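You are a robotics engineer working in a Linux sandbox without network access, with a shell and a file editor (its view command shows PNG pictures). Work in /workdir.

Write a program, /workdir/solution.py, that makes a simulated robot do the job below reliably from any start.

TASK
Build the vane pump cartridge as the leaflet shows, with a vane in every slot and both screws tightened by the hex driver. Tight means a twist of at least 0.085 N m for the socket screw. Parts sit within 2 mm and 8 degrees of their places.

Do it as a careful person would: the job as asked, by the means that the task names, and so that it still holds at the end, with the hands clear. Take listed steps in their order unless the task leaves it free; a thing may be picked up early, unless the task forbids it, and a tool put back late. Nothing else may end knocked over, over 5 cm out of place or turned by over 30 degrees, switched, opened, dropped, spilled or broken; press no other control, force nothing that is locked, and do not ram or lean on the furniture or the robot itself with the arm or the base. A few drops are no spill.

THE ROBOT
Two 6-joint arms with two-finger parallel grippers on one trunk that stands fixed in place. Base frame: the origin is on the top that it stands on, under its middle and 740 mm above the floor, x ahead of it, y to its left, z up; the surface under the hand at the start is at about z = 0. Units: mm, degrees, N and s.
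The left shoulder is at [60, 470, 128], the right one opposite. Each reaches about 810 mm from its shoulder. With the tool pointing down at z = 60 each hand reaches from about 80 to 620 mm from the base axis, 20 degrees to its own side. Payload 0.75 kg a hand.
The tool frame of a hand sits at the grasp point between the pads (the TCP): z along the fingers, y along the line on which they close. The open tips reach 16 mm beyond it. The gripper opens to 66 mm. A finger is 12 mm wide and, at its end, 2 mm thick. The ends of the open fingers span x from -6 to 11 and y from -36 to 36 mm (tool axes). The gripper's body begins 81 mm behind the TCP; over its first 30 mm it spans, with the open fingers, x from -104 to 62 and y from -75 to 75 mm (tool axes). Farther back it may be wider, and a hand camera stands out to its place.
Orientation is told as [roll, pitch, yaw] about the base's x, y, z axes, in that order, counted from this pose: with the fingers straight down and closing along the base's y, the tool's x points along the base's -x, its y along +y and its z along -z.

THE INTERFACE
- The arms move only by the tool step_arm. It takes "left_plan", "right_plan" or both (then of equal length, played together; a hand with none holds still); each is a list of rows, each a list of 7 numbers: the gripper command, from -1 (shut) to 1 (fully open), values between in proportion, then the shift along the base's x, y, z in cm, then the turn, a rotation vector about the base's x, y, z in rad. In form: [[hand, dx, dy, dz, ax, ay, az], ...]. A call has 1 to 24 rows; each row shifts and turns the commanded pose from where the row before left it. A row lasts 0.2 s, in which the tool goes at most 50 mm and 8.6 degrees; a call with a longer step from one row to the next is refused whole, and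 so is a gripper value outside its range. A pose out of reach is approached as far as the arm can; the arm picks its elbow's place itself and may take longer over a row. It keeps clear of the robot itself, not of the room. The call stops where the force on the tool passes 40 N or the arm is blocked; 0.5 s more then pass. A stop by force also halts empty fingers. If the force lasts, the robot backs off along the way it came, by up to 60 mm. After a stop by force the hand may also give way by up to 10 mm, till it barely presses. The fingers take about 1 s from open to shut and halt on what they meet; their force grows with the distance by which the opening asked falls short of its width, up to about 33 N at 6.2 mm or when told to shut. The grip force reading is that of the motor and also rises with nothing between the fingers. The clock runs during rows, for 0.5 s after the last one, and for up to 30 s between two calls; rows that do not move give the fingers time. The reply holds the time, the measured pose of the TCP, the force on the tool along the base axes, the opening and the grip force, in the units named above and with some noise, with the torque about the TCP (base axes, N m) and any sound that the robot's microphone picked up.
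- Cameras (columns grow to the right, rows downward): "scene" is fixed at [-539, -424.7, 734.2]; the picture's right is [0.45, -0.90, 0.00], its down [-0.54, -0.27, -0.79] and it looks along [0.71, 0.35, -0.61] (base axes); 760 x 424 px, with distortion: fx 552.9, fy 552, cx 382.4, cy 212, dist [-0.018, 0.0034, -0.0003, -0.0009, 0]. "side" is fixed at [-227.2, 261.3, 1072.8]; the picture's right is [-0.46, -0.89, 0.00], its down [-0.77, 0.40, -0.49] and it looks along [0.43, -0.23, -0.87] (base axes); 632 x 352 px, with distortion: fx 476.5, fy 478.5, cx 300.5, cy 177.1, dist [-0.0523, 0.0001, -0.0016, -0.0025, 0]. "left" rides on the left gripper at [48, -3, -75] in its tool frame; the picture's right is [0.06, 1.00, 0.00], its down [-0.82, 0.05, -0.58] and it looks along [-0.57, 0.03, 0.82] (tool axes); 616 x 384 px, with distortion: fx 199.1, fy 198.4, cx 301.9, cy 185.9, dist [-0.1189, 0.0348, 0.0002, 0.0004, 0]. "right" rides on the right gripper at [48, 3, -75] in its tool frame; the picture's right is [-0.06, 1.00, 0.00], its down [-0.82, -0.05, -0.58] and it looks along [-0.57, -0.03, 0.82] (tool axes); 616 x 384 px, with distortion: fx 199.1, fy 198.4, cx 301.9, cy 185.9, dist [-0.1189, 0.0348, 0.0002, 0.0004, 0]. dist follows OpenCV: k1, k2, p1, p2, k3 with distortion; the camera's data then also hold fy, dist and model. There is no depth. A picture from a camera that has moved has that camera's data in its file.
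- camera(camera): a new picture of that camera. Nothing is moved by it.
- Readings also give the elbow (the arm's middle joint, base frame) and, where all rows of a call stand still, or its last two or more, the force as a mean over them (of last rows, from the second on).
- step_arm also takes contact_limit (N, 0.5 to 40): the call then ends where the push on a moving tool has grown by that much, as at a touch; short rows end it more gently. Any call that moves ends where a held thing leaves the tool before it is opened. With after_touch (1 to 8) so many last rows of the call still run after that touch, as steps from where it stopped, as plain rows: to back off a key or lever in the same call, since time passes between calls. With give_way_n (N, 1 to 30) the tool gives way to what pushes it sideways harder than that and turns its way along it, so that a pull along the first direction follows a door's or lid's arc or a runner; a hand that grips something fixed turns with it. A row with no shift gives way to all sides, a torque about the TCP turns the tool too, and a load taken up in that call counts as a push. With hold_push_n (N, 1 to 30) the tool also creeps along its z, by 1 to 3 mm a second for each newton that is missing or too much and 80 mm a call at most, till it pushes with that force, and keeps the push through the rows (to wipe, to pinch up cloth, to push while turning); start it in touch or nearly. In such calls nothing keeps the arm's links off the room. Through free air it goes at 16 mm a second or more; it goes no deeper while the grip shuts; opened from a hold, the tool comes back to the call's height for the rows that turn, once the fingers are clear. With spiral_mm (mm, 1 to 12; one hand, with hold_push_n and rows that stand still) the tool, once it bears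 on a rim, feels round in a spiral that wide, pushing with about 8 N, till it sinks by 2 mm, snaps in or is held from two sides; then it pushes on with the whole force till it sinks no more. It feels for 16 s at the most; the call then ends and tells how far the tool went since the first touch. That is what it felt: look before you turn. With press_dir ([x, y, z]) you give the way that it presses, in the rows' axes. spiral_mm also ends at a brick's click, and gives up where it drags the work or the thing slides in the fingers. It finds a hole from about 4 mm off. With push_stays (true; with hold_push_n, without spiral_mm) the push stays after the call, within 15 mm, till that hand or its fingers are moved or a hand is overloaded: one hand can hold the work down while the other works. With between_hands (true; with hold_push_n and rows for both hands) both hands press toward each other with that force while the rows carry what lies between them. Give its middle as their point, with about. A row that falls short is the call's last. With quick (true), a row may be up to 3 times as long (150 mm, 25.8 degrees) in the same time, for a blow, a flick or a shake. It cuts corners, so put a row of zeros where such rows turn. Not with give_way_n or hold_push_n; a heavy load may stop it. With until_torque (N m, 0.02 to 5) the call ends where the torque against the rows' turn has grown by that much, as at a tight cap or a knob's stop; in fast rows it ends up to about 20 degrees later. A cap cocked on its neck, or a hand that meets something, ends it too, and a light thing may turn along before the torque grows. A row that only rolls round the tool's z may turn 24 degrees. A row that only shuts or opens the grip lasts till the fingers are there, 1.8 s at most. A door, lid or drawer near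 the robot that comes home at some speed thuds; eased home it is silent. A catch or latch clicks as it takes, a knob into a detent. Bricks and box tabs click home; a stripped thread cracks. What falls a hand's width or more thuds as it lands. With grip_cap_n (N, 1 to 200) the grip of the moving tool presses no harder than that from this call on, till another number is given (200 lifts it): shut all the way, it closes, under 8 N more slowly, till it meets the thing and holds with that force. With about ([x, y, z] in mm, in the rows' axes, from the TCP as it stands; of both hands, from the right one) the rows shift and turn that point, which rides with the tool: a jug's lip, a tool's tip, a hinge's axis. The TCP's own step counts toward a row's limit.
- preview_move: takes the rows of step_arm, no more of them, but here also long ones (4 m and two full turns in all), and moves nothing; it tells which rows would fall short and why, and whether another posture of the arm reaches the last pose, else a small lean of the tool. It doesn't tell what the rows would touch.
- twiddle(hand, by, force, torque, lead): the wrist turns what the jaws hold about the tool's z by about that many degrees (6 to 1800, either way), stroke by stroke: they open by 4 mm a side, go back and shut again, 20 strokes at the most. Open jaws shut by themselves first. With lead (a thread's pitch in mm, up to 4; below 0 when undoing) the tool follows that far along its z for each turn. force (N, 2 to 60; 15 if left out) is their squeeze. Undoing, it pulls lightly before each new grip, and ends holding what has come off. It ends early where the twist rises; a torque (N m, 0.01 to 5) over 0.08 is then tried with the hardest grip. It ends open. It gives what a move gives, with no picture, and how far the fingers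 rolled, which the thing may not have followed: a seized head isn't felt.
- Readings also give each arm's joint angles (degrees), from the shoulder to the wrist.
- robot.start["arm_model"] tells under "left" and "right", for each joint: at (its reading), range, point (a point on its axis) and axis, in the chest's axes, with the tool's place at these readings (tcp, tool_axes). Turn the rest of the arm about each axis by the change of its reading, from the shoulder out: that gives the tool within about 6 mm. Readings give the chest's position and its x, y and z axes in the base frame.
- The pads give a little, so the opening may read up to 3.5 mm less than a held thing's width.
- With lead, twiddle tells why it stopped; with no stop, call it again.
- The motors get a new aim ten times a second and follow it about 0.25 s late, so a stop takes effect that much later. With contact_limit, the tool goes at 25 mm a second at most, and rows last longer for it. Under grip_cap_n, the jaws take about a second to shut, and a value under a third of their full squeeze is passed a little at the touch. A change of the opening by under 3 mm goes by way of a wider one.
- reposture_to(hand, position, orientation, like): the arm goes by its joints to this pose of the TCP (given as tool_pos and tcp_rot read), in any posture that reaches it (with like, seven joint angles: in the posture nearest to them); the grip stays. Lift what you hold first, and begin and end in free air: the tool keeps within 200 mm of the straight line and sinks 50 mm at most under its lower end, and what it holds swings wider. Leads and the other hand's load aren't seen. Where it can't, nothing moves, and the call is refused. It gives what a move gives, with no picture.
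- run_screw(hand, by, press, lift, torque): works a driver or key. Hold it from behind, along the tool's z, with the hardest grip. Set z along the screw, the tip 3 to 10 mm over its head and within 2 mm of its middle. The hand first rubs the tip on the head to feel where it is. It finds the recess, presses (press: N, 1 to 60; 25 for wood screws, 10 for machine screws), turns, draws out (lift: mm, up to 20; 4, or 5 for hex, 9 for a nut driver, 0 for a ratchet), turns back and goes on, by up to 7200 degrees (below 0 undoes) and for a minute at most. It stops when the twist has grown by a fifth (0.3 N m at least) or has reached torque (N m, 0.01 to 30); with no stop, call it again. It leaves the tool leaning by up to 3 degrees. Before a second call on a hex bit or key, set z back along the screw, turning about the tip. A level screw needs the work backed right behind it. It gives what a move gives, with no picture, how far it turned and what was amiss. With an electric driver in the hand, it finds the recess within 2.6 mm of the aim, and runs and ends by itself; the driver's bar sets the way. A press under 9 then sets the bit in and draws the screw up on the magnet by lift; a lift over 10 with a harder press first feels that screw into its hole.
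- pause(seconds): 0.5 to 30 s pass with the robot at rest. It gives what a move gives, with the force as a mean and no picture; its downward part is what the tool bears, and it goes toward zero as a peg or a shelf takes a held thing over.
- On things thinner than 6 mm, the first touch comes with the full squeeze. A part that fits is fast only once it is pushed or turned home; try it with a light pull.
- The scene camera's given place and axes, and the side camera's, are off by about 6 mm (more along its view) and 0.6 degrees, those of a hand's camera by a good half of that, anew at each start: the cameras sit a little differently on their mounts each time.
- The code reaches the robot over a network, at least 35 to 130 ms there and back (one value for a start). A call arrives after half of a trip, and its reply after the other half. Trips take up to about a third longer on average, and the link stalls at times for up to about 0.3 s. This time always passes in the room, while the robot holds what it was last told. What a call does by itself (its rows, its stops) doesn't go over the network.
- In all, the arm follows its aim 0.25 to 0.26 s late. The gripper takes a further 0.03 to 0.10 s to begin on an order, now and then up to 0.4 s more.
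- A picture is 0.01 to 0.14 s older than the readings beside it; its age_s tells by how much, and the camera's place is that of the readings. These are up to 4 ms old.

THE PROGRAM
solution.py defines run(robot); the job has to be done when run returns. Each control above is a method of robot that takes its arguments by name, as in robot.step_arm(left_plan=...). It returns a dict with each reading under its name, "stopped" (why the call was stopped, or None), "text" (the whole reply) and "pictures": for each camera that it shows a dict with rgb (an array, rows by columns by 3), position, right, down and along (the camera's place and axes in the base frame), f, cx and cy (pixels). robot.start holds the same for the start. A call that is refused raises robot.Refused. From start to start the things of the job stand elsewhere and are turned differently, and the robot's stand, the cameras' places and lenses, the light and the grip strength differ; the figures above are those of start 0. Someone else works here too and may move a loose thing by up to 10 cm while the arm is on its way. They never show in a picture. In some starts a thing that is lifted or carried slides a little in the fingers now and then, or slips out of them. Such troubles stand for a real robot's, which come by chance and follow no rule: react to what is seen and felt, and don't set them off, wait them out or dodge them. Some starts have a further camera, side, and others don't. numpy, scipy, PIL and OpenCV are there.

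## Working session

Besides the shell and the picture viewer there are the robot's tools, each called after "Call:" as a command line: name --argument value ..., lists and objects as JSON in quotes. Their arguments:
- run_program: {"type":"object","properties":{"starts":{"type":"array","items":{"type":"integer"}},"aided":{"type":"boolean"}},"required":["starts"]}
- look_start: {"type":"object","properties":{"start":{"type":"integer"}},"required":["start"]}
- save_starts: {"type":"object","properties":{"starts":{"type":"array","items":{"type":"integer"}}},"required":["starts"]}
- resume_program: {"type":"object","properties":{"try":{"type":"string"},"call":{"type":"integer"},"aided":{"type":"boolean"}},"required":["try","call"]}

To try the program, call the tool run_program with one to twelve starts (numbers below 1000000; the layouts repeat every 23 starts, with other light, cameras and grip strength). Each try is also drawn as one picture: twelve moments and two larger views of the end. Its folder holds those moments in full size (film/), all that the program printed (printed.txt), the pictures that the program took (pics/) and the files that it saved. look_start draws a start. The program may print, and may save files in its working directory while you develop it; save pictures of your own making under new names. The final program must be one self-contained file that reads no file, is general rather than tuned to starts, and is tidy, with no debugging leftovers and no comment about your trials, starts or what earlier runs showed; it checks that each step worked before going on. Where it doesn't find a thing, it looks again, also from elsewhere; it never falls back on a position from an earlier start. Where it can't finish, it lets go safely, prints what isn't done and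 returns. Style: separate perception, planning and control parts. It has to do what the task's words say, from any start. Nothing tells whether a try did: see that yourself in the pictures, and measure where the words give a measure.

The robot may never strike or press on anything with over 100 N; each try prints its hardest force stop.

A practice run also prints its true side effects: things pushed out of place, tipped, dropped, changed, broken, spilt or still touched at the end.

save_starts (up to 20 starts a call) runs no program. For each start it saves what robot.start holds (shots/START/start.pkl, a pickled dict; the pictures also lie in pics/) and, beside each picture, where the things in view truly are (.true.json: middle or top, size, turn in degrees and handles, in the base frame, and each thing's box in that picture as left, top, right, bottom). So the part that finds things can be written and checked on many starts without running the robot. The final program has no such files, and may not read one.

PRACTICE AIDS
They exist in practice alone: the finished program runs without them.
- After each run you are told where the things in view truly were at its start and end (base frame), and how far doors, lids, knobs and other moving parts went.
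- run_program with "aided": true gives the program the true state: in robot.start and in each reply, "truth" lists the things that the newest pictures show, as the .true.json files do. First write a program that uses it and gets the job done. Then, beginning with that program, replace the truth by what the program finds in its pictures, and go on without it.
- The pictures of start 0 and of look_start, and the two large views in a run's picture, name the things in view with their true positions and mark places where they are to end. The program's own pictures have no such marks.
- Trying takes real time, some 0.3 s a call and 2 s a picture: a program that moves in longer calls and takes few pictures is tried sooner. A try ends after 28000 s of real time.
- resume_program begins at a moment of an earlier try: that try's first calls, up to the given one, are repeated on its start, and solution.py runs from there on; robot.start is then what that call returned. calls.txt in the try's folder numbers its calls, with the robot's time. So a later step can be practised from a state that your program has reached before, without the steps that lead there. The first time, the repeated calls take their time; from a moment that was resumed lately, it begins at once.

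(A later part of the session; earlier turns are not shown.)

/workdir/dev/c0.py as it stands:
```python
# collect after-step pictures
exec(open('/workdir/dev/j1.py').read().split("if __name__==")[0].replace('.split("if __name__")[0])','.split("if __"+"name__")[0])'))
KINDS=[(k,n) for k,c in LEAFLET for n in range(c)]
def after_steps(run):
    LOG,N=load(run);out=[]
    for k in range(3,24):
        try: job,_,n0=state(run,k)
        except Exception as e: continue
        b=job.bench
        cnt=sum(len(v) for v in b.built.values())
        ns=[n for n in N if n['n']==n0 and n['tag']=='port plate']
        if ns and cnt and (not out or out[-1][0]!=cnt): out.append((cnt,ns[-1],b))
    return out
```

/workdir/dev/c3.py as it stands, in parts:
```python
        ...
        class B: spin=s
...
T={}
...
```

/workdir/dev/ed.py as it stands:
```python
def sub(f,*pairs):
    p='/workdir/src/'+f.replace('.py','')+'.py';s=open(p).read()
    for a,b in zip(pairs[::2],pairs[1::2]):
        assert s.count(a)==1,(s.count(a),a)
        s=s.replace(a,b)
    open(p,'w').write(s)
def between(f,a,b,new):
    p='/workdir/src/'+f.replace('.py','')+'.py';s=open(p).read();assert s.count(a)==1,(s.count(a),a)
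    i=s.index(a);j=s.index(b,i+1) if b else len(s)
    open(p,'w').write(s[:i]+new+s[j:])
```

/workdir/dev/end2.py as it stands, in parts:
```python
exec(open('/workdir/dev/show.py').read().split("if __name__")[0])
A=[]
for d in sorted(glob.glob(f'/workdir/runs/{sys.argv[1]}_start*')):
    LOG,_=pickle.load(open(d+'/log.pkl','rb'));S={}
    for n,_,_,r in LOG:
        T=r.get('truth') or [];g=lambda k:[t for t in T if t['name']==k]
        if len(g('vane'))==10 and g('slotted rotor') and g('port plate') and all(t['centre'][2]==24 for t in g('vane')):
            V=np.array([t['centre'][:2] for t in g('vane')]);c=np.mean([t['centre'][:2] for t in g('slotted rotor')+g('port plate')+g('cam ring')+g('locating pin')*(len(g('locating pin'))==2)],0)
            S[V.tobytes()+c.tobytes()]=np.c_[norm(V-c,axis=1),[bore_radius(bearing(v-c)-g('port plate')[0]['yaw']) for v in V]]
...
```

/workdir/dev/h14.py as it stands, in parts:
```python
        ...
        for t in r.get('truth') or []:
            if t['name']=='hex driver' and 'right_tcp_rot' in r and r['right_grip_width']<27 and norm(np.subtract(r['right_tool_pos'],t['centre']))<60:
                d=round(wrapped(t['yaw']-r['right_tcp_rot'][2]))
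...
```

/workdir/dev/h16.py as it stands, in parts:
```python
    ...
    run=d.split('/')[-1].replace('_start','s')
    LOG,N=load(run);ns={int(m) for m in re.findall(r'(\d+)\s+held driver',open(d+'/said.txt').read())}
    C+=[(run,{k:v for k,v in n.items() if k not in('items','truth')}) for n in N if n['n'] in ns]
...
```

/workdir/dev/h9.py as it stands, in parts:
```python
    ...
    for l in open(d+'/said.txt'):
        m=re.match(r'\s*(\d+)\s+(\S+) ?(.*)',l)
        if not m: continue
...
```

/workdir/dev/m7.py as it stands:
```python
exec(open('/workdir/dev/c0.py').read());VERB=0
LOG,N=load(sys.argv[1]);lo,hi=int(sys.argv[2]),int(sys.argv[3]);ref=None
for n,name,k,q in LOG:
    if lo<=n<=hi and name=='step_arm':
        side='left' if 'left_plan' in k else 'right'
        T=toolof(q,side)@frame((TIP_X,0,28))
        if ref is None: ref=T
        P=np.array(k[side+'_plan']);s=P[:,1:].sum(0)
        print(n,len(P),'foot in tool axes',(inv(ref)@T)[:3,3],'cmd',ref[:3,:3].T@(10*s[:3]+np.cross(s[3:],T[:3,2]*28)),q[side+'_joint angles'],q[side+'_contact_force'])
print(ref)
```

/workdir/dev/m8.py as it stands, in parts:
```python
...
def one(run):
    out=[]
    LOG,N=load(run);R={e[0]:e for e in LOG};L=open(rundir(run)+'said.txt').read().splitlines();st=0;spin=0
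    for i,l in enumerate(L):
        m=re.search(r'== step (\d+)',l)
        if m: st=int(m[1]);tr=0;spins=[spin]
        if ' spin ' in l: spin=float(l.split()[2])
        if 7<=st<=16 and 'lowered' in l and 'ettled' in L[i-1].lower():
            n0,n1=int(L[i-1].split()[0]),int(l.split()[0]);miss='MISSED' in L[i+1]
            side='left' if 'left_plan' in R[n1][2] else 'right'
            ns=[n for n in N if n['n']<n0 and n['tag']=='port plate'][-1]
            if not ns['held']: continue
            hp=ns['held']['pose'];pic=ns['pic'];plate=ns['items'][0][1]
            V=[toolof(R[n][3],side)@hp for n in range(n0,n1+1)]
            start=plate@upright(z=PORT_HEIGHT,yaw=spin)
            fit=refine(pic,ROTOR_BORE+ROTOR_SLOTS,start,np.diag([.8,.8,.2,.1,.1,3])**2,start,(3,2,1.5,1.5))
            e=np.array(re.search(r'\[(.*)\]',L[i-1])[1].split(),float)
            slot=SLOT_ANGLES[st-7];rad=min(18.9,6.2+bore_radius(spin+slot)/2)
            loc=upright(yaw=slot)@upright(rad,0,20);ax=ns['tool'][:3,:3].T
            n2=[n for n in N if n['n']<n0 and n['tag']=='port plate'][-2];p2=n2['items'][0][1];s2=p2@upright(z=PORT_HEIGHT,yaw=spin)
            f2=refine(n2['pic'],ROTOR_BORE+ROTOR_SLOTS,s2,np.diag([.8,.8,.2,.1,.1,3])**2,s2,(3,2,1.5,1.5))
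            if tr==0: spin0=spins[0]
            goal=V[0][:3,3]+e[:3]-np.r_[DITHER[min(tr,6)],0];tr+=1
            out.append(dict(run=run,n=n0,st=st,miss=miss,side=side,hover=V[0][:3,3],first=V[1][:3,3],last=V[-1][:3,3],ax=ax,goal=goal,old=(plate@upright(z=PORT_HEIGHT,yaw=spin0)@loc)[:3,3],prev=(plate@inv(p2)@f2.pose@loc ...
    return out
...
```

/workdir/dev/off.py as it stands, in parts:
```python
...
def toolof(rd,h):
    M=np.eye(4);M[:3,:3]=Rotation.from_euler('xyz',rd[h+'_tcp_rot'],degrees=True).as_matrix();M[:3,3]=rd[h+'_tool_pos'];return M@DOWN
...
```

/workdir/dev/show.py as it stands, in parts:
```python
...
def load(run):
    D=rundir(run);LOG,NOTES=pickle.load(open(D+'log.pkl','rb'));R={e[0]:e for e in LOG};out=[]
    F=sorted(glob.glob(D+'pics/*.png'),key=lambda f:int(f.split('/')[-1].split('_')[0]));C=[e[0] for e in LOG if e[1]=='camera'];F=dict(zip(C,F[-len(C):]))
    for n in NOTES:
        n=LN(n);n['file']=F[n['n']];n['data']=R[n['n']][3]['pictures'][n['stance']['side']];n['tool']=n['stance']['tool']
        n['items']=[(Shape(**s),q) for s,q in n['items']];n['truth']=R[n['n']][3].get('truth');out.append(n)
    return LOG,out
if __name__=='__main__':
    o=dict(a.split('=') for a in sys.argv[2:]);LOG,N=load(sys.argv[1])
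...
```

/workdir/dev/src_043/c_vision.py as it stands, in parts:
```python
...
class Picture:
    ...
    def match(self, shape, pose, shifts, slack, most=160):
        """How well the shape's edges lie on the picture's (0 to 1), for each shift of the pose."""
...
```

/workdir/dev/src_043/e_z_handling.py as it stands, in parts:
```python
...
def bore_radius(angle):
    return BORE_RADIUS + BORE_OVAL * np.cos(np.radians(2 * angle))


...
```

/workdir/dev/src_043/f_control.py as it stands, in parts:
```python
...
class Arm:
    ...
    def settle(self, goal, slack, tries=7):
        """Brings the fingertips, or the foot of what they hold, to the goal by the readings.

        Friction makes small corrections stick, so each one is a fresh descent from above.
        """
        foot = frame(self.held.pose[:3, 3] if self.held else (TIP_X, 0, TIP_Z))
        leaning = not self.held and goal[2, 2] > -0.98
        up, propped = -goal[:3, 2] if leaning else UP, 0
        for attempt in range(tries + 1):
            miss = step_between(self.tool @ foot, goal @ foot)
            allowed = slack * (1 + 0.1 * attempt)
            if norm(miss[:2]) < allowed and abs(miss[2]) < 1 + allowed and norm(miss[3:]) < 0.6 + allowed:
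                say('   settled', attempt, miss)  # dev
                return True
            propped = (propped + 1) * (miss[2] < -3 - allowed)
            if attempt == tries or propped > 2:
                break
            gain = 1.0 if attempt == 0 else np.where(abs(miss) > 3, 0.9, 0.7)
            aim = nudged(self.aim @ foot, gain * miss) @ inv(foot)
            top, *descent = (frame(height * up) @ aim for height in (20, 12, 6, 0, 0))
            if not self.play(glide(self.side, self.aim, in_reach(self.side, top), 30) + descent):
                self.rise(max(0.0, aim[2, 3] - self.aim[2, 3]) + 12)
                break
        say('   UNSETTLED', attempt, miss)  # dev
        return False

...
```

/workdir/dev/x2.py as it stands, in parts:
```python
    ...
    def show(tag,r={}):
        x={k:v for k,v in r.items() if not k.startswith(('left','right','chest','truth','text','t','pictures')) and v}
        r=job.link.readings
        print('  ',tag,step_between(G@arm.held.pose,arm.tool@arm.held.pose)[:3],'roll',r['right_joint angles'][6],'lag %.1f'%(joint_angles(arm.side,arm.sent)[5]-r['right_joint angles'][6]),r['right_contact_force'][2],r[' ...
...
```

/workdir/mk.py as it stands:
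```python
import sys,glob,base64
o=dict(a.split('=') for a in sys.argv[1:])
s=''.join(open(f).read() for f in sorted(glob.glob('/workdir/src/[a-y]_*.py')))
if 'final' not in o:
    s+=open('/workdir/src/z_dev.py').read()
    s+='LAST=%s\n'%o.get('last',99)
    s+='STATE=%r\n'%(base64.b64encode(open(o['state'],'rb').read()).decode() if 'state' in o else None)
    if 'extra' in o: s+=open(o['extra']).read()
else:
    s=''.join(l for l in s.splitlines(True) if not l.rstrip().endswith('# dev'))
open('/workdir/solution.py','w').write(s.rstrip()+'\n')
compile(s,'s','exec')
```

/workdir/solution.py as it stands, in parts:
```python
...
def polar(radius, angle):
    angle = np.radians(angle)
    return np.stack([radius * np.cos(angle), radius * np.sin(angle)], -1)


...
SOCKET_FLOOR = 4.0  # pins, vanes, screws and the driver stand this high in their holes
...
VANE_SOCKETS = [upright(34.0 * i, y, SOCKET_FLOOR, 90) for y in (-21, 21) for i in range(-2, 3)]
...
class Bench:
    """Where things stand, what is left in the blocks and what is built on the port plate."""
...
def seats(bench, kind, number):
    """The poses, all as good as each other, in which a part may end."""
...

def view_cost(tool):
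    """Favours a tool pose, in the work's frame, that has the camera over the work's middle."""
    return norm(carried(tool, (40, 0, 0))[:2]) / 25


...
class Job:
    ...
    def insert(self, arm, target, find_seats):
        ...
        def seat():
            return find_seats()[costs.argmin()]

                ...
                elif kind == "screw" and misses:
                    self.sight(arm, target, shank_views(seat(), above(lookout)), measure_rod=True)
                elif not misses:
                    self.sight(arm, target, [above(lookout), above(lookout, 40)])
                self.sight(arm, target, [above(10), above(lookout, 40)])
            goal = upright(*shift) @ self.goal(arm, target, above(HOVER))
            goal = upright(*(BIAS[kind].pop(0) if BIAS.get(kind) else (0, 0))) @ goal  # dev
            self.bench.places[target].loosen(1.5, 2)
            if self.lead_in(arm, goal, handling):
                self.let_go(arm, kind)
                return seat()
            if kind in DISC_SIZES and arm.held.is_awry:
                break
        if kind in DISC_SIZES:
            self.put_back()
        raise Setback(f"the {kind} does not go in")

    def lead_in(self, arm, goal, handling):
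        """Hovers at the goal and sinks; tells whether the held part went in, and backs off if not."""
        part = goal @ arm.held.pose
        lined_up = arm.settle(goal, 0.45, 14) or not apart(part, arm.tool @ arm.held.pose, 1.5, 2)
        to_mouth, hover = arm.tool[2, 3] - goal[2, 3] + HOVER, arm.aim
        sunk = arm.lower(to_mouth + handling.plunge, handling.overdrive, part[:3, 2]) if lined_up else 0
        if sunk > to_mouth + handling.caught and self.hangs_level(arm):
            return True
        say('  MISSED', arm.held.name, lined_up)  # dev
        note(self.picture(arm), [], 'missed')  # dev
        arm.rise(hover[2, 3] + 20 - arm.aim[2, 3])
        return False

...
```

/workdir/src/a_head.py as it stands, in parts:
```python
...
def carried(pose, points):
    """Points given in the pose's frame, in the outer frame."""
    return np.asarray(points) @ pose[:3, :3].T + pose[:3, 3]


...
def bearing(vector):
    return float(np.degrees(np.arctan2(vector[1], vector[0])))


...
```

View /workdir/v/a.png

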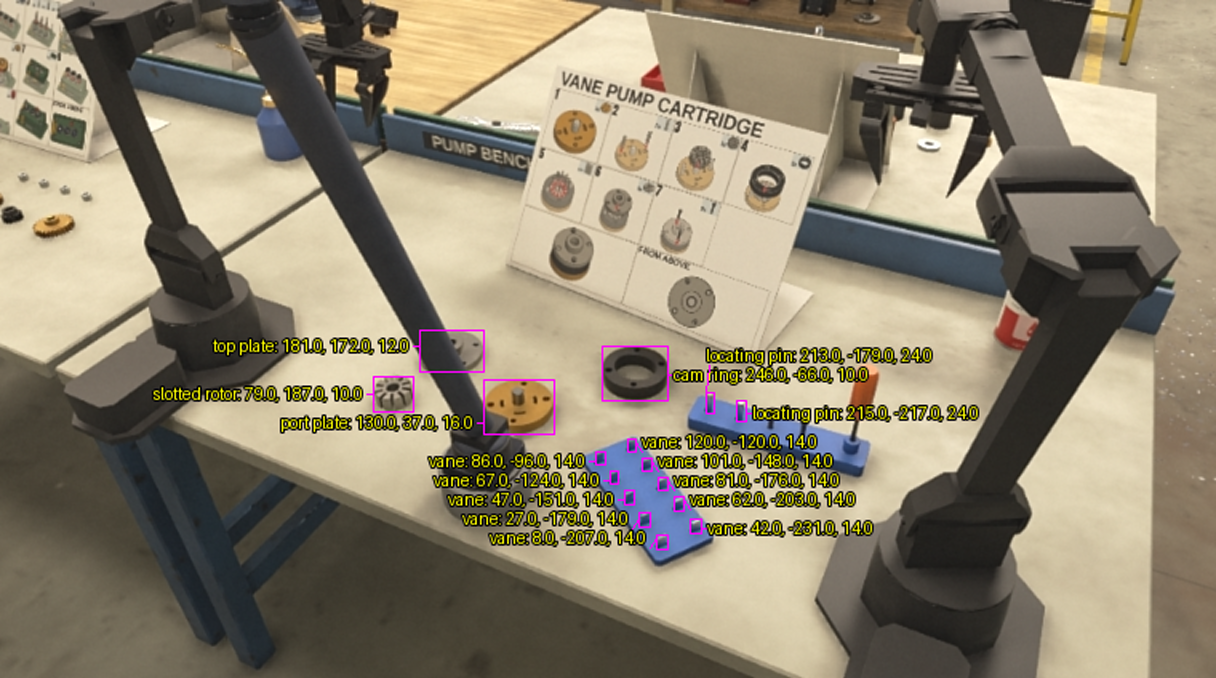

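```bash
cd /workdir && cat > dev/end3.py <<'E'
exec(open('/workdir/dev/show.py').read().split("if __name__")[0])
import re
A=[];ID=[]
for d in sorted(glob.glob(f'/workdir/runs/{sys.argv[1]}_start*')):
    LOG,_=pickle.load(open(d+'/log.pkl','rb'));L={e[0]:e for e in LOG};kind=None
    for l in open(d+'/said.txt'):
        m=re.match(r'\s*(\d+)\s+(\S+) ?(.*)',l)
        if not m: continue
        n,w,rest=int(m[1]),m[2],m[3]
        if w=='INSERT': kind=rest.split()[0]
        if w in('settled','UNSETTLED'): h=n
        if w=='lowered' and kind=='vane' and n+3 in L:
            side='left' if 'left_plan' in L[n][2] else 'right'
            if L[n+1][3].get(side+'_grip_width',0)<8: continue
            g=lambda k,name:[t for t in L[k][3]['truth'] if t['name']==name]
            try:
                c=np.mean([t['centre'][:2] for nm in('slotted rotor','port plate','cam ring') for t in g(n,nm)],0);T=toolof(L[n][3],side)
                v0=max(g(h,'vane'),key=lambda t:t['centre'][2]);assert v0['centre'][2]>40
                V=[min(g(k,'vane'),key=lambda t:norm(np.subtract(t['centre'],v0['centre'])[:2])) for k in(h,n,n+1,n+3)]
                assert all(norm(np.subtract(t['centre'],v0['centre'])[:2])<5 for t in V)
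                u=np.subtract(v0['centre'][:2],c);u/=norm(u);br=bore_radius(bearing(u)-g(n,'port plate')[0]['yaw'])
            except Exception as e: continue
            foot=lambda k:carried(toolof(L[k][3],side),(3.4,0,28))[:2]@u
            A.append([br,np.sign(T[:2,0]@u)]+[norm(t['centre'][:2]-c) for t in V]+[V[1]['centre'][2],V[1]['tilt'],foot(n)-foot(h)]);ID.append((d[-12:],n))
A=np.array(A)
for lo,hi in((24,25),(25.6,28)):
  for s in(-1,1): B=A[(A[:,0]>=lo)&(A[:,0]<hi)&(A[:,1]==s)];print(lo,s,len(B),B[:,2:].mean(0).round(2),B[:,2:].std(0).round(2))
for i in np.where(A[:,5]>20)[0]: print(ID[i],A[i].round(1))
E
python3 dev/end3.py "04[234]"
```

```text
24 -1 106 [18.48 18.44 18.43 18.43 33.34  0.27 -0.03] [0.55 0.55 0.51 0.51 0.7  0.47 0.44]
24 1 34 [17.85 18.21 18.48 18.45 33.53  0.21  0.36] [0.48 0.46 0.52 0.55 0.78 0.4  0.34]
25.6 -1 126 [18.84 18.87 18.87 18.87 33.4   0.16 -0.  ] [0.62 0.82 0.77 0.77 0.72 0.37 0.57]
25.6 1 83 [18.41 18.67 18.82 18.82 33.58  0.28  0.18] [0.62 0.68 0.73 0.73 0.66 0.45 0.5 ]
('/042_start81', 234) [27.   1.  19.  20.  20.  20.  34.   0.   0.8]
('/042_start81', 471) [26.  -1.  19.1 20.5 20.5 20.5 34.   0.   1.5]
('/042_start82', 231) [27.  -1.  19.2 20.5 20.5 20.5 34.   0.   0.4]
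('/042_start84', 249) [26.1 -1.  18.8 19.7 20.7 20.7 35.   0.   1.4]
('/042_start87', 218) [27.   1.  19.4 19.6 20.6 20.6 34.   1.   0.7]
('/042_start87', 442) [26.1 -1.  18.9 21.  20.4 20.4 32.   0.   1.1]
('/042_start89', 211) [27.  -1.  19.6 19.  20.4 20.4 34.   1.  -0.1]
('/042_start90', 481) [26.  -1.  19.4 20.2 20.2 20.2 33.   0.  -0.1]
('043_start100', 465) [26.1 -1.  19.1 19.1 20.3 20.3 33.   0.  -0. ]
('043_start101', 320) [27.  -1.  19.7 20.5 20.5 20.5 33.   0.   1. ]
('043_start102', 331) [26.   1.  18.6 20.8 20.8 20.8 34.   0.   1.6]
('/043_start93', 308) [26.1 -1.  19.1 20.  20.  20.  33.   0.   0.4]
('/043_start93', 453) [26.1  1.  18.3 17.9 21.4 21.4 34.   1.  -0.7]
('/043_start95', 441) [26.  -1.  19.  19.8 20.7 20.7 33.   1.   0.2]
('/043_start97', 296) [26.1 -1.  19.6 20.8 20.5 20.5 33.   0.  -0.2]
('/043_start98', 390) [27.  -1.  20.  20.  20.  20.  34.   0.   0.6]
('044_start105', 390) [27.   1.  18.6 17.9 20.  20.  32.   0.  -0.2]
('044_start105', 545) [25.7 -1.  20.1 20.1 20.  20.  33.   0.  -0. ]
('044_start109', 337) [27.   1.  18.6 19.4 20.8 20.8 33.   1.   1.2]
```

```bash
cd /workdir && cp -r src dev/src_044 && python3 dev/m7.py 043s93 450 456 | cut -c1-170 | head -7; python3 dev/m7.py 044s105 386 393 | cut -c1-170 | head -8; python3 - <<'E'
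exec(open('dev/ed.py').read())
sub('e_z_handling','''def view_cost(tool):''','''def way_out(kind, seat):
    """The way, in a part's frame, back along which it enters. A vane with room to slide is drawn inward."""
    outward = bearing(seat[:, 3])
    slant = 0.15 if kind == "vane" and seat[2, 3] > SOCKET_FLOOR and bore_radius(outward) > 25.2 else 0
    return seat[:3, :3].T @ np.r_[polar(slant, outward), 1]


def view_cost(tool):''')
sub('g_job','''self.lead_in(arm, goal, handling):''','''self.lead_in(arm, goal, handling, way_out(kind, seat())):''',
'''def lead_in(self, arm, goal, handling):''','''def lead_in(self, arm, goal, handling, up):''',
'''handling.overdrive, part[:3, 2])''','''handling.overdrive, part[:3, :3] @ up)''')
E
python3 mk.py; python3 dev/lint.py; python3 -c "
from solution import *
b=Bench()
for k in range(4): print([way_out('vane',s).round(2) for s in seats(b,'vane',k)])
print(way_out('vane',VANE_SOCKETS[0]),way_out('rotor',seats(b,'rotor',0)[1]))"
```

```text
450 2 foot in tool axes [ 0. -0.  0.] cmd [0.01 0.06 4.7 ] [76.7, 25.1, 0.0, 89.2, -2.3, 66.8, 62.6] [0.1, 1.2, 3.7]
451 2 foot in tool axes [ 0.01 -0.7   4.09] cmd [0.01 0.06 4.7 ] [76.7, 25.4, 0.0, 89.5, -2.3, 66.1, 62.6] [-1.3, -1.5, 6.2]
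452 1 foot in tool axes [-0.04 -0.94  4.28] cmd [0.   0.03 2.  ] [76.7, 25.4, 0.0, 89.6, -2.3, 66.0, 62.6] [0.7, -5.0, 12.0]
453 1 foot in tool axes [-0.21 -1.02  4.29] cmd [0.   0.03 2.  ] [76.7, 25.4, 0.0, 89.6, -2.3, 65.9, 62.6] [-0.4, 0.3, 14.2]
454 1 foot in tool axes [ 0.21 -3.29  4.01] cmd [0. 0. 0.] [76.9, 25.5, 0.0, 89.4, -2.2, 65.6, 62.5] [-2.2, 3.2, 8.9]
455 5 foot in tool axes [ -3.96   0.95 -32.79] cmd [ -3.71  -2.38 -57.52] [76.5, 23.0, 0.0, 85.9, -2.4, 72.1, 61.8] [0.4, -2.0, -7.1]
456 1 foot in tool axes [ -3.96   0.97 -34.9 ] cmd [0. 0. 0.] [76.4, 22.8, 0.0, 85.7, -2.3, 72.5, 61.8] [0.8, 0.0, -6.6]
386 5 foot in tool axes [-0.  0.  0.] cmd [ 0.64 -0.65 -0.  ] [78.6, 18.5, 0.0, 97.5, -3.2, 61.4, 37.9] [0.2, 2.1, 4.7]
387 5 foot in tool axes [2.23 0.06 0.55] cmd [1.34 0.32 0.38] [78.6, 18.2, 0.0, 98.2, -3.0, 60.9, 37.7] [-0.6, 0.7, 5.3]
388 2 foot in tool axes [2.83 0.24 6.33] cmd [ 0.07 -0.01  5.99] [78.6, 18.7, 0.0, 98.7, -3.0, 59.9, 37.7] [-0.2, 1.4, 5.3]
389 2 foot in tool axes [ 3.15  0.32 12.51] cmd [ 0.07 -0.01  5.79] [78.6, 19.3, 0.0, 99.1, -3.0, 58.9, 37.7] [0.2, 1.2, 4.2]
390 1 foot in tool axes [ 2.99  0.64 14.12] cmd [ 0.03 -0.    2.44] [78.6, 19.5, 0.0, 99.2, -3.0, 58.6, 37.7] [-0.5, 1.2, 8.3]
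391 1 foot in tool axes [ 3.68  2.41 14.36] cmd [0. 0. 0.] [78.9, 19.5, 0.0, 99.2, -2.9, 58.5, 37.7] [-1.0, -1.6, 5.2]
392 5 foot in tool axes [ -0.15   1.19 -26.87] cmd [ -7.75   2.27 -55.69] [78.8, 16.4, 0.0, 95.3, -2.9, 65.7, 37.6] [0.6, 2.5, -7.8]
393 1 foot in tool axes [ -0.73   1.35 -28.93] cmd [0. 0. 0.] [78.8, 16.1, 0.0, 95.2, -3.0, 65.8, 37.6] [0.3, 0.0, -5.5]
unused globals []
2242 lines
[array([0.15, 0.  , 1.  ]), array([-0.15, -0.  ,  1.  ])]
[array([0.15, 0.  , 1.  ]), array([-0.15, -0.  ,  1.  ])]
[array([0., 0., 1.]), array([0., 0., 1.])]
[array([0., 0., 1.]), array([0., 0., 1.])]
[0. 0. 1.] [0. 0. 1.]
```

Call:
run_program --starts '[115,116,117,118,119,120,121,122,123,124,125,126]' --aided true

```text
start 115: the program ran to its end; ended at 1686 s after 1113 calls; force stops 0; side effects: none; picture: runs/045_start115/film.png
truly, at the start (base frame, mm): port plate middle [130.0, 37.0, 16.0], turned -100.0 degrees; cam ring middle [246.0, -66.0, 10.0], turned -98.0 degrees; slotted rotor middle [79.0, 187.0, 10.0], turned -2.0 degrees; top plate middle [181.0, 172.0, 12.0], turned -164.0 degrees; vane middle [86.0, -96.0, 14.0], turned -35.0 degrees; vane middle [67.0, -124.0, 14.0], turned -35.0 degrees; vane middle [47.0, -151.0, 14.0], turned -35.0 degrees; vane middle [27.0, -179.0, 14.0], turned -35.0 degrees; vane middle [8.0, -207.0, 14.0], turned -35.0 degrees; vane middle [120.0, -120.0, 14.0], turned -35.0 degrees; vane middle [101.0, -148.0, 14.0], turned -35.0 degrees; vane middle [81.0, -176.0, 14.0], turned -35.0 degrees; vane middle [62.0, -203.0, 14.0], turned -35.0 degrees; vane middle [42.0, -231.0, 14.0], turned -35.0 degrees; locating pin middle [213.0, -179.0, 24.0], turned -87.0 degrees; locating pin middle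 [215.0, -217.0, 24.0], turned -87.0 degrees
truly, at the end (base frame, mm): port plate middle [153.0, 21.0, 16.0], turned -132.0 degrees; cam ring middle [153.0, 22.0, 24.0], turned 49.0 degrees; slotted rotor middle [152.0, 22.0, 24.0], turned -62.0 degrees; top plate middle [153.0, 21.0, 46.0], turned -131.0 degrees; vane middle [165.0, 35.0, 24.0], turned 46.0 degrees; vane middle [144.0, 38.0, 24.0], turned 118.0 degrees; vane middle [161.0, 5.0, 24.0], turned -63.0 degrees; vane middle [171.0, 25.0, 24.0], turned -170.0 degrees; vane middle [155.0, 39.0, 24.0], turned 82.0 degrees; vane middle [136.0, 30.0, 24.0], turned -26.0 degrees; vane middle [133.0, 18.0, 24.0], turned -171.0 degrees; vane middle [138.0, 7.0, 24.0], turned 45.0 degrees; vane middle [150.0, 3.0, 24.0], turned -99.0 degrees; vane middle [169.0, 13.0, 24.0], turned -27.0 degrees; locating pin middle [151.0, 55.0, 24.0], turned -47.0 degrees; locating pin middle [155.0, -12.0, 24.0], turned 107.0 degrees
done 1113 1685.4
real 2269 cpu 93

start 116: the program ran to its end; ended at 1413 s after 913 calls; force stops 0; side effects: none; picture: runs/045_start116/film.png
truly, at the start (base frame, mm): port plate middle [176.0, 24.0, 16.0], turned -167.0 degrees; cam ring middle [224.0, -116.0, 10.0], turned 35.0 degrees; slotted rotor middle [250.0, -302.0, 10.0], turned -20.0 degrees; top plate middle [-3.0, -184.0, 12.0], turned 131.0 degrees; vane middle [162.0, 167.0, 14.0], turned 150.0 degrees; vane middle [179.0, 197.0, 14.0], turned 150.0 degrees; vane middle [196.0, 226.0, 14.0], turned 150.0 degrees; vane middle [213.0, 256.0, 14.0], turned 150.0 degrees; vane middle [230.0, 285.0, 14.0], turned 150.0 degrees; vane middle [126.0, 188.0, 14.0], turned 150.0 degrees; vane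 middle [143.0, 218.0, 14.0], turned 150.0 degrees; vane middle [160.0, 247.0, 14.0], turned 150.0 degrees; vane middle [177.0, 277.0, 14.0], turned 150.0 degrees; vane middle [194.0, 306.0, 14.0], turned 150.0 degrees; locating pin middle [28.0, 150.0, 24.0], turned 93.0 degrees; locating pin middle [26.0, 188.0, 24.0], turned 93.0 degrees
truly, at the end (base frame, mm): port plate middle [177.0, 23.0, 16.0], turned -168.0 degrees; cam ring middle [177.0, 24.0, 24.0], turned 13.0 degrees; slotted rotor middle [177.0, 24.0, 24.0], turned -63.0 degrees; top plate middle [176.0, 23.0, 46.0], turned -168.0 degrees; locating pin middle [158.0, -5.0, 24.0], turned 33.0 degrees; socket screw middle [200.0, -2.0, 29.0], turned 75.0 degrees; socket screw middle [154.0, 49.0, 29.0], turned 100.0 degrees; hex driver middle [18.0, 320.0, 71.0], turned -28.0 degrees; vane block middle [177.0, 240.0, 5.0], turned 60.0 degrees; screw block middle [24.0, 235.0, 17.0], turned 93.0 degrees
done 913 1413.4
real 1855 cpu 87

start 117: the program ran to its end; ended at 1530 s after 1056 calls; force stops 0; side effects: none; picture: runs/045_start117/film.png
truly, at the start (base frame, mm): port plate middle [257.0, 170.0, 16.0], turned 148.0 degrees; cam ring middle [252.0, 19.0, 10.0], turned -116.0 degrees; slotted rotor middle [25.0, 221.0, 10.0], turned -138.0 degrees; top plate middle [179.0, 336.0, 12.0], turned -100.0 degrees; vane middle [45.0, -189.0, 14.0], turned 9.0 degrees; vane middle [51.0, -223.0, 14.0], turned 9.0 degrees; vane middle [56.0, -257.0, 14.0], turned 9.0 degrees; vane middle [61.0, -290.0, 14.0], turned 9.0 degrees; vane middle [67.0, -324.0, 14.0], turned 9.0 degrees; vane middle [87.0, -183.0, 14.0], turned 9.0 degrees; vane middle [92.0, -216.0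, 14.0], turned 9.0 degrees; vane middle [98.0, -250.0, 14.0], turned 9.0 degrees; vane middle [103.0, -284.0, 14.0], turned 9.0 degrees; vane middle [108.0, -317.0, 14.0], turned 9.0 degrees; locating pin middle [287.0, -133.0, 24.0], turned -119.0 degrees; locating pin middle [269.0, -166.0, 24.0], turned -119.0 degrees
truly, at the end (base frame, mm): port plate middle [142.0, 8.0, 16.0], turned 50.0 degrees; cam ring middle [142.0, 8.0, 24.0], turned -131.0 degrees; slotted rotor middle [143.0, 8.0, 24.0], turned 16.0 degrees; top plate middle [142.0, 7.0, 46.0], turned -130.0 degrees; locating pin middle [140.0, 42.0, 24.0], turned -178.0 degrees; locating pin middle [145.0, -26.0, 24.0], turned 92.0 degrees; socket screw middle [109.0, 14.0, 29.0], turned -130.0 degrees; socket screw middle [176.0, 2.0, 29.0], turned -55.0 degrees; hex driver middle [204.0, -283.0, 71.0], turned -179.0 degrees; screw block middle [245.0, -209.0, 17.0], turned -119.0 degrees; vane block middle [75.0, -249.0, 5.0], turned -87.0 degrees; lid middle [550.0, -550.0, 153.0], turned -85.0 degrees; penetrating oil can middle [550.0, -550.0, 81.0], turned -85.0 degrees
done 1056 1529.9
real 2011 cpu 94

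start 118: the program ran to its end; ended at 1465 s after 934 calls; force stops 0; side effects: none; picture: runs/045_start118/film.png
truly, at the start (base frame, mm): port plate middle [153.0, 18.0, 16.0], turned -175.0 degrees; cam ring middle [210.0, -319.0, 10.0], turned -101.0 degrees; slotted rotor middle [126.0, -149.0, 10.0], turned 80.0 degrees; top plate middle [64.0, -310.0, 12.0], turned 56.0 degrees; vane middle [211.0, 203.0, 14.0], turned -168.0 degrees; vane middle [204.0, 236.0, 14.0], turned -168.0 degrees; vane middle [197.0, 269.0, 14.0], turned -168.0 degrees; vane middle [190.0, 303.0, 14.0], turned -168.0 degrees; vane middle [183.0, 336.0, 14.0], turned -168.0 degrees; vane middle [170.0, 194.0, 14.0], turned -168.0 degrees; vane middle [163.0, 227.0, 14.0], turned -168.0 degrees; vane middle [156.0, 261.0, 14.0], turned -168.0 degrees; vane middle [149.0, 294.0, 14.0], turned -168.0 degrees; vane middle [142.0, 327.0, 14.0], turned -168.0 degrees; locating pin middle [-22.0, 132.0, 24.0], turned 66.0 degrees; locating pin middle [-7.0, 166.0, 24.0], turned 66.0 degrees
truly, at the end (base frame, mm): port plate middle [154.0, 17.0, 16.0], turned -177.0 degrees; cam ring middle [154.0, 17.0, 24.0], turned -178.0 degrees; slotted rotor middle [155.0, 18.0, 24.0], turned 80.0 degrees; top plate middle [154.0, 16.0, 46.0], turned 3.0 degrees; socket screw middle [136.0, 46.0, 29.0], turned -100.0 degrees; socket screw middle [173.0, -11.0, 29.0], turned -79.0 degrees; hex driver middle [49.0, 289.0, 71.0], turned 6.0 degrees; vane block middle [178.0, 267.0, 5.0], turned 104.0 degrees; screw block middle [14.0, 211.0, 17.0], turned 65.0 degrees
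done 934 1464.9
real 1934 cpu 92

start 119: the program ran to its end; ended at 1835 s after 1276 calls; force stops 0; side effects: none; picture: runs/045_start119/film.png
truly, at the start (base frame, mm): port plate middle [116.0, 28.0, 16.0], turned -19.0 degrees; cam ring middle [270.0, 189.0, 10.0], turned -176.0 degrees; slotted rotor middle [120.0, 275.0, 10.0], turned -79.0 degrees; top plate middle [-5.0, 235.0, 12.0], turned -87.0 degrees; vane middle [5.0, -159.0, 14.0], turned 23.0 degrees; vane middle [18.0, -191.0, 14.0], turned 23.0 degrees; vane middle [31.0, -222.0, 14.0], turned 23.0 degrees; vane middle [44.0, -253.0, 14.0], turned 23.0 degrees; vane middle [57.0, -285.0, 14.0], turned 23.0 degrees; vane middle [43.0, -143.0, 14.0], turned 23.0 degrees; vane middle [56.0, -175.0, 14.0], turned 23.0 degrees; vane middle [70.0, -206.0, 14.0], turned 23.0 degrees; vane middle [83.0, -237.0, 14.0], turned 23.0 degrees; vane middle [96.0, -269.0, 14.0], turned 23.0 degrees; locating pin middle [187.0, -86.0, 24.0], turned -83.0 degrees; locating pin middle [192.0, -123.0, 24.0], turned -83.0 degrees
truly, at the end (base frame, mm): port plate middle [147.0, 22.0, 16.0], turned 48.0 degrees; cam ring middle [147.0, 23.0, 24.0], turned -133.0 degrees; slotted rotor middle [148.0, 22.0, 24.0], turned -66.0 degrees; top plate middle [148.0, 22.0, 46.0], turned -133.0 degrees; locating pin middle [146.0, 56.0, 24.0], turned -47.0 degrees; locating pin middle [149.0, -12.0, 24.0], turned 108.0 degrees; socket screw middle [114.0, 30.0, 29.0], turned -118.0 degrees; socket screw middle [181.0, 15.0, 29.0], turned -10.0 degrees; hex driver middle [207.0, -256.0, 71.0], turned -82.0 degrees; lid middle [550.0, -450.0, 153.0], turned -85.0 degrees; screw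 block middle [197.0, -171.0, 17.0], turned -83.0 degrees; penetrating oil can middle [550.0, -450.0, 81.0], turned -85.0 degrees; vane block middle [59.0, -212.0, 5.0], turned -66.0 degrees; leaflet middle [504.0, 145.0, 133.0], turned -98.0 degrees
done 1276 1834.7
real 2383 cpu 100

start 120: the program ran to its end; ended at 1472 s after 984 calls; force stops 0; side effects: none; picture: runs/045_start120/film.png
truly, at the start (base frame, mm): port plate middle [210.0, -118.0, 16.0], turned -84.0 degrees; cam ring middle [12.0, 118.0, 10.0], turned -31.0 degrees; slotted rotor middle [202.0, -2.0, 10.0], turned -125.0 degrees; top plate middle [207.0, 102.0, 12.0], turned 72.0 degrees; vane middle [39.0, -153.0, 14.0], turned 4.0 degrees; vane middle [42.0, -187.0, 14.0], turned 4.0 degrees; vane middle [44.0, -221.0, 14.0], turned 4.0 degrees; vane middle [47.0, -254.0, 14.0], turned 4.0 degrees; vane middle [49.0, -288.0, 14.0], turned 4.0 degrees; vane middle [81.0, -150.0, 14.0], turned 4.0 degrees; vane middle [84.0, -184.0, 14.0], turned 4.0 degrees; vane middle [86.0, -217.0, 14.0], turned 4.0 degrees; vane middle [89.0, -251.0, 14.0], turned 4.0 degrees; vane middle [91.0, -285.0, 14.0], turned 4.0 degrees; locating pin middle [260.0, -227.0, 24.0], turned -109.0 degrees; locating pin middle [248.0, -262.0, 24.0], turned -109.0 degrees
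truly, at the end (base frame, mm): port plate middle [140.0, -64.0, 16.0], turned -130.0 degrees; cam ring middle [140.0, -63.0, 24.0], turned 50.0 degrees; slotted rotor middle [140.0, -64.0, 24.0], turned -169.0 degrees; top plate middle [141.0, -63.0, 46.0], turned 50.0 degrees; locating pin middle [143.0, -97.0, 24.0], turned 114.0 degrees; locating pin middle [138.0, -29.0, 24.0], turned -57.0 degrees; socket screw middle [174.0, -70.0, 29.0], turned -162.0 degrees; socket screw middle [107.0, -58.0, 29.0], turned -84.0 degrees; hex driver middle [204.0, -388.0, 71.0], turned -169.0 degrees; screw block middle [232.0, -307.0, 17.0], turned -109.0 degrees; vane block middle [76.0, -215.0, 5.0], turned -86.0 degrees; leaflet middle [444.0, -127.0, 133.0], turned -96.0 degrees; lid middle [550.0, -550.0, 153.0], turned -85.0 degrees; penetrating oil can middle [550.0, -550.0, 81.0], turned -85.0 degrees
done 984 1472.0
real 1983 cpu 89

start 121: the program ran to its end; ended at 1505 s after 1018 calls; force stops 0; side effects: none; picture: runs/045_start121/film.png
truly, at the start (base frame, mm): port plate middle [215.0, -20.0, 16.0], turned -52.0 degrees; cam ring middle [35.0, 131.0, 10.0], turned 38.0 degrees; slotted rotor middle [179.0, 178.0, 10.0], turned -90.0 degrees; top plate middle [153.0, 327.0, 12.0], turned -25.0 degrees; vane middle [55.0, -150.0, 14.0], turned 11.0 degrees; vane middle [61.0, -184.0, 14.0], turned 11.0 degrees; vane middle [68.0, -217.0, 14.0], turned 11.0 degrees; vane middle [74.0, -250.0, 14.0], turned 11.0 degrees; vane middle [81.0, -284.0, 14.0], turned 11.0 degrees; vane middle [96.0, -142.0, 14.0], turned 11.0 degrees; vane middle [102.0, -175.0, 14.0], turned 11.0 degrees; vane middle [109.0, -209.0, 14.0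], turned 11.0 degrees; vane middle [116.0, -242.0, 14.0], turned 11.0 degrees; vane middle [122.0, -275.0, 14.0], turned 11.0 degrees; locating pin middle [188.0, -174.0, 24.0], turned -64.0 degrees; locating pin middle [205.0, -208.0, 24.0], turned -64.0 degrees
truly, at the end (base frame, mm): port plate middle [216.0, -17.0, 16.0], turned -140.0 degrees; cam ring middle [217.0, -17.0, 24.0], turned 40.0 degrees; slotted rotor middle [216.0, -17.0, 24.0], turned -141.0 degrees; top plate middle [217.0, -17.0, 46.0], turned 40.0 degrees; locating pin middle [220.0, 17.0, 24.0], turned -59.0 degrees; locating pin middle [214.0, -51.0, 24.0], turned 41.0 degrees; socket screw middle [184.0, -5.0, 29.0], turned -20.0 degrees; socket screw middle [248.0, -29.0, 29.0], turned -38.0 degrees; hex driver middle [261.0, -330.0, 71.0], turned -64.0 degrees; screw block middle [223.0, -253.0, 17.0], turned -64.0 degrees; vane block middle [91.0, -206.0, 5.0], turned -78.0 degrees; lid middle [550.0, -450.0, 153.0], turned -85.0 degrees; penetrating oil can middle [550.0, -450.0, 81.0], turned -85.0 degrees
done 1018 1505.0
real 1987 cpu 94

start 122: the program ran to its end; ended at 1403 s after 937 calls; force stops 0; side effects: none; picture: runs/045_start122/film.png
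truly, at the start (base frame, mm): port plate middle [139.0, 10.0, 16.0], turned -98.0 degrees; cam ring middle [-13.0, 269.0, 10.0], turned 130.0 degrees; slotted rotor middle [188.0, 347.0, 10.0], turned -176.0 degrees; top plate middle [126.0, 154.0, 12.0], turned -109.0 degrees; vane middle [55.0, -152.0, 14.0], turned 20.0 degrees; vane middle [66.0, -184.0, 14.0], turned 20.0 degrees; vane middle [77.0, -216.0, 14.0], turned 20.0 degrees; vane middle [89.0, -248.0, 14.0], turned 20.0 degrees; vane middle [100.0, -280.0, 14.0], turned 20.0 degrees; vane middle [94.0, -138.0, 14.0], turned 20.0 degrees; vane middle [106.0, -170.0, 14.0], turned 20.0 degrees; vane middle [117.0, -202.0, 14.0], turned 20.0 degrees; vane middle [128.0, -234.0, 14.0], turned 20.0 degrees; vane middle [140.0, -266.0, 14.0], turned 20.0 degrees; locating pin middle [278.0, -82.0, 24.0], turned -105.0 degrees; locating pin middle [268.0, -118.0, 24.0], turned -105.0 degrees
truly, at the end (base frame, mm): port plate middle [139.0, 10.0, 16.0], turned -98.0 degrees; cam ring middle [139.0, 9.0, 24.0], turned 83.0 degrees; slotted rotor middle [139.0, 10.0, 24.0], turned -169.0 degrees; top plate middle [139.0, 9.0, 46.0], turned -97.0 degrees; vane middle [127.0, -4.0, 24.0], turned 45.0 degrees; vane middle [137.0, -8.0, 24.0], turned 82.0 degrees; vane middle [148.0, -6.0, 24.0], turned -61.0 degrees; vane middle [121.0, 6.0, 24.0], turned -171.0 degrees; vane middle [141.0, 28.0, 24.0], turned 83.0 degrees; vane middle [155.0, 2.0, 24.0], turned -25.0 degrees; vane middle [157.0, 13.0, 24.0], turned 11.0 degrees; vane middle [152.0, 23.0, 24.0], turned 47.0 degrees; vane middle [122.0, 17.0, 24.0], turned -25.0 degrees; vane middle [130.0, 26.0, 24.0], turned -62.0 degrees; locating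 pin middle [118.0, 36.0, 24.0], turned 177.0 degrees; locating pin middle [160.0, -18.0, 24.0], turned 107.0 degrees
done 937 1402.5
real 1839 cpu 85

start 123: the program ran to its end; ended at 1314 s after 892 calls; force stops 0; side effects: none; picture: runs/045_start123/film.png
truly, at the start (base frame, mm): port plate middle [177.0, -11.0, 16.0], turned -153.0 degrees; cam ring middle [85.0, 239.0, 10.0], turned 137.0 degrees; slotted rotor middle [18.0, 103.0, 10.0], turned -123.0 degrees; top plate middle [323.0, 213.0, 12.0], turned -174.0 degrees; vane middle [45.0, -112.0, 14.0], turned -2.0 degrees; vane middle [44.0, -146.0, 14.0], turned -2.0 degrees; vane middle [43.0, -180.0, 14.0], turned -2.0 degrees; vane middle [43.0, -214.0, 14.0], turned -2.0 degrees; vane middle [42.0, -248.0, 14.0], turned -2.0 degrees; vane middle [87.0, -113.0, 14.0], turned -2.0 degrees; vane middle [86.0, -147.0, 14.0], turned -2.0 degrees; vane middle [85.0, -181.0, 14.0], turned -2.0 degrees; vane middle [84.0, -215.0, 14.0], turned -2.0 degrees; vane middle [84.0, -249.0, 14.0], turned -2.0 degrees; locating pin middle [217.0, -207.0, 24.0], turned -106.0 degrees; locating pin middle [207.0, -244.0, 24.0], turned -106.0 degrees
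truly, at the end (base frame, mm): port plate middle [177.0, -11.0, 16.0], turned -154.0 degrees; cam ring middle [177.0, -11.0, 24.0], turned -154.0 degrees; slotted rotor middle [177.0, -11.0, 24.0], turned -119.0 degrees; top plate middle [176.0, -12.0, 46.0], turned -154.0 degrees; locating pin middle [166.0, -43.0, 24.0], turned 45.0 degrees; locating pin middle [188.0, 21.0, 24.0], turned -115.0 degrees; socket screw middle [205.0, -30.0, 29.0], turned 174.0 degrees; socket screw middle [149.0, 8.0, 29.0], turned 109.0 degrees; hex driver middle [169.0, -370.0, 71.0], turned -77.0 degrees; screw block middle [193.0, -289.0, 17.0], turned -106.0 degrees; vane block middle [64.0, -189.0, 5.0], turned -92.0 degrees; leaflet middle [487.0, -158.0, 133.0], turned -103.0 degrees; lid middle [550.0, -550.0, 153.0], turned -85.0 degrees; penetrating oil can middle [550.0, -550.0, 81.0], turned -85.0 degrees
done 892 1314.1
real 1774 cpu 92

start 124: the program ran to its end; ended at 1736 s after 1260 calls; force stops 0; side effects: none; picture: runs/045_start124/film.png
truly, at the start (base frame, mm): port plate middle [188.0, 38.0, 16.0], turned -110.0 degrees; cam ring middle [67.0, 154.0, 10.0], turned 100.0 degrees; slotted rotor middle [53.0, 299.0, 10.0], turned 133.0 degrees; top plate middle [251.0, 213.0, 12.0], turned -175.0 degrees; vane middle [64.0, -78.0, 14.0], turned 3.0 degrees; vane middle [66.0, -112.0, 14.0], turned 3.0 degrees; vane middle [67.0, -146.0, 14.0], turned 3.0 degrees; vane middle [69.0, -180.0, 14.0], turned 3.0 degrees; vane middle [71.0, -214.0, 14.0], turned 3.0 degrees; vane middle [106.0, -76.0, 14.0], turned 3.0 degrees; vane middle [108.0, -110.0, 14.0], turned 3.0 degrees; vane middle [109.0, -144.0, 14.0], turned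 3.0 degrees; vane middle [111.0, -178.0, 14.0], turned 3.0 degrees; vane middle [113.0, -212.0, 14.0], turned 3.0 degrees; locating pin middle [229.0, -73.0, 24.0], turned -79.0 degrees; locating pin middle [237.0, -111.0, 24.0], turned -79.0 degrees
truly, at the end (base frame, mm): port plate middle [193.0, 21.0, 16.0], turned -135.0 degrees; cam ring middle [193.0, 21.0, 24.0], turned 45.0 degrees; slotted rotor middle [193.0, 21.0, 24.0], turned 85.0 degrees; top plate middle [194.0, 21.0, 46.0], turned -135.0 degrees; vane middle [205.0, 35.0, 24.0], turned 49.0 degrees; vane middle [195.0, 41.0, 24.0], turned 84.0 degrees; vane middle [176.0, 28.0, 24.0], turned 157.0 degrees; vane middle [175.0, 17.0, 24.0], turned 13.0 degrees; vane middle [181.0, 7.0, 24.0], turned 49.0 degrees; vane middle [191.0, 2.0, 24.0], turned 85.0 degrees; vane middle [211.0, 25.0, 24.0], turned 12.0 degrees; vane middle [184.0, 37.0, 24.0], turned -59.0 degrees; locating pin middle [193.0, 55.0, 24.0], turned -54.0 degrees; locating pin middle [194.0, -13.0, 24.0], turned 106.0 degrees; socket screw middle [160.0, 29.0, 29.0], turned -15.0 degrees; socket screw middle [226.0, 12.0, 29.0], turned -32.0 degrees
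done 1260 1736.5
real 2417 cpu 109

start 125: the program ran to its end; ended at 1850 s after 1264 calls; force stops 0; side effects: none; picture: runs/045_start125/film.png
truly, at the start (base frame, mm): port plate middle [115.0, 34.0, 16.0], turned 6.0 degrees; cam ring middle [108.0, 177.0, 10.0], turned -120.0 degrees; slotted rotor middle [54.0, 319.0, 10.0], turned -17.0 degrees; top plate middle [248.0, 144.0, 12.0], turned 164.0 degrees; vane middle [52.0, -127.0, 14.0], turned 24.0 degrees; vane middle [66.0, -158.0, 14.0], turned 24.0 degrees; vane middle [80.0, -189.0, 14.0], turned 24.0 degrees; vane middle [93.0, -220.0, 14.0], turned 24.0 degrees; vane middle [107.0, -251.0, 14.0], turned 24.0 degrees; vane middle [90.0, -110.0, 14.0], turned 24.0 degrees; vane middle [104.0, -141.0, 14.0], turned 24.0 degrees; vane middle [118.0, -172.0, 14.0], turned 24.0 degrees; vane middle [132.0, -203.0, 14.0], turned 24.0 degrees; vane middle [146.0, -234.0, 14.0], turned 24.0 degrees; locating pin middle [226.0, -68.0, 24.0], turned -86.0 degrees; locating pin middle [229.0, -105.0, 24.0], turned -86.0 degrees
truly, at the end (base frame, mm): port plate middle [142.0, 29.0, 16.0], turned 42.0 degrees; cam ring middle [142.0, 30.0, 24.0], turned -138.0 degrees; slotted rotor middle [142.0, 30.0, 24.0], turned -30.0 degrees; top plate middle [142.0, 30.0, 46.0], turned -138.0 degrees; locating pin middle [144.0, 64.0, 24.0], turned -55.0 degrees; locating pin middle [140.0, -4.0, 24.0], turned 102.0 degrees; socket screw middle [110.0, 40.0, 29.0], turned -20.0 degrees; socket screw middle [174.0, 19.0, 29.0], turned -36.0 degrees; hex driver middle [237.0, -239.0, 71.0], turned -86.0 degrees; lid middle [550.0, -500.0, 153.0], turned -85.0 degrees; penetrating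 oil can middle [550.0, -500.0, 81.0], turned -85.0 degrees; screw block middle [231.0, -153.0, 17.0], turned -87.0 degrees; vane block middle [99.0, -190.0, 5.0], turned -67.0 degrees
done 1264 1849.5
real 2536 cpu 99

start 126: the program ran to its end; ended at 1522 s after 1027 calls; force stops 0; side effects: none; picture: runs/045_start126/film.png
truly, at the start (base frame, mm): port plate middle [231.0, -75.0, 16.0], turned 120.0 degrees; cam ring middle [49.0, -142.0, 10.0], turned -86.0 degrees; slotted rotor middle [310.0, -232.0, 10.0], turned -106.0 degrees; top plate middle [132.0, -279.0, 12.0], turned -62.0 degrees; vane middle [282.0, 142.0, 14.0], turned -167.0 degrees; vane middle [274.0, 175.0, 14.0], turned -167.0 degrees; vane middle [267.0, 209.0, 14.0], turned -167.0 degrees; vane middle [259.0, 242.0, 14.0], turned -167.0 degrees; vane middle [252.0, 275.0, 14.0], turned -167.0 degrees; vane middle [241.0, 133.0, 14.0], turned -167.0 degrees; vane middle [234.0, 166.0, 14.0], turned -167.0 degrees; vane middle [226.0, 199.0, 14.0], turned -167.0 degrees; vane middle [218.0, 232.0, 14.0], turned -167.0 degrees; vane middle [211.0, 265.0, 14.0], turned -167.0 degrees; locating pin middle [100.0, 87.0, 24.0], turned 124.0 degrees; locating pin middle [78.0, 119.0, 24.0], turned 124.0 degrees
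truly, at the end (base frame, mm): port plate middle [209.0, -5.0, 16.0], turned 78.0 degrees; cam ring middle [210.0, -6.0, 24.0], turned -102.0 degrees; slotted rotor middle [209.0, -6.0, 24.0], turned -102.0 degrees; top plate middle [210.0, -5.0, 46.0], turned -102.0 degrees; vane middle [213.0, 14.0, 24.0], turned -101.0 degrees; vane middle [202.0, 12.0, 24.0], turned -66.0 degrees; vane middle [196.0, -18.0, 24.0], turned -138.0 degrees; vane middle [191.0, -8.0, 24.0], turned -174.0 degrees; vane middle [193.0, 4.0, 24.0], turned 152.0 degrees; vane middle [206.0, -23.0, 24.0], turned -101.0 degrees; locating pin middle [191.0, 23.0, 24.0], turned -46.0 degrees; locating pin middle [228.0, -34.0, 24.0], turned 118.0 degrees; socket screw middle [177.0, -16.0, 29.0], turned -17.0 degrees; socket screw middle [242.0, 5.0, 29.0], turned 2.0 degrees; vane block middle [241.0, 213.0, 5.0], turned 103.0 degrees; hex driver middle [3.0, 230.0, 71.0], turned 125.0 degrees
done 1027 1521.6
real 2017 cpu 87
```

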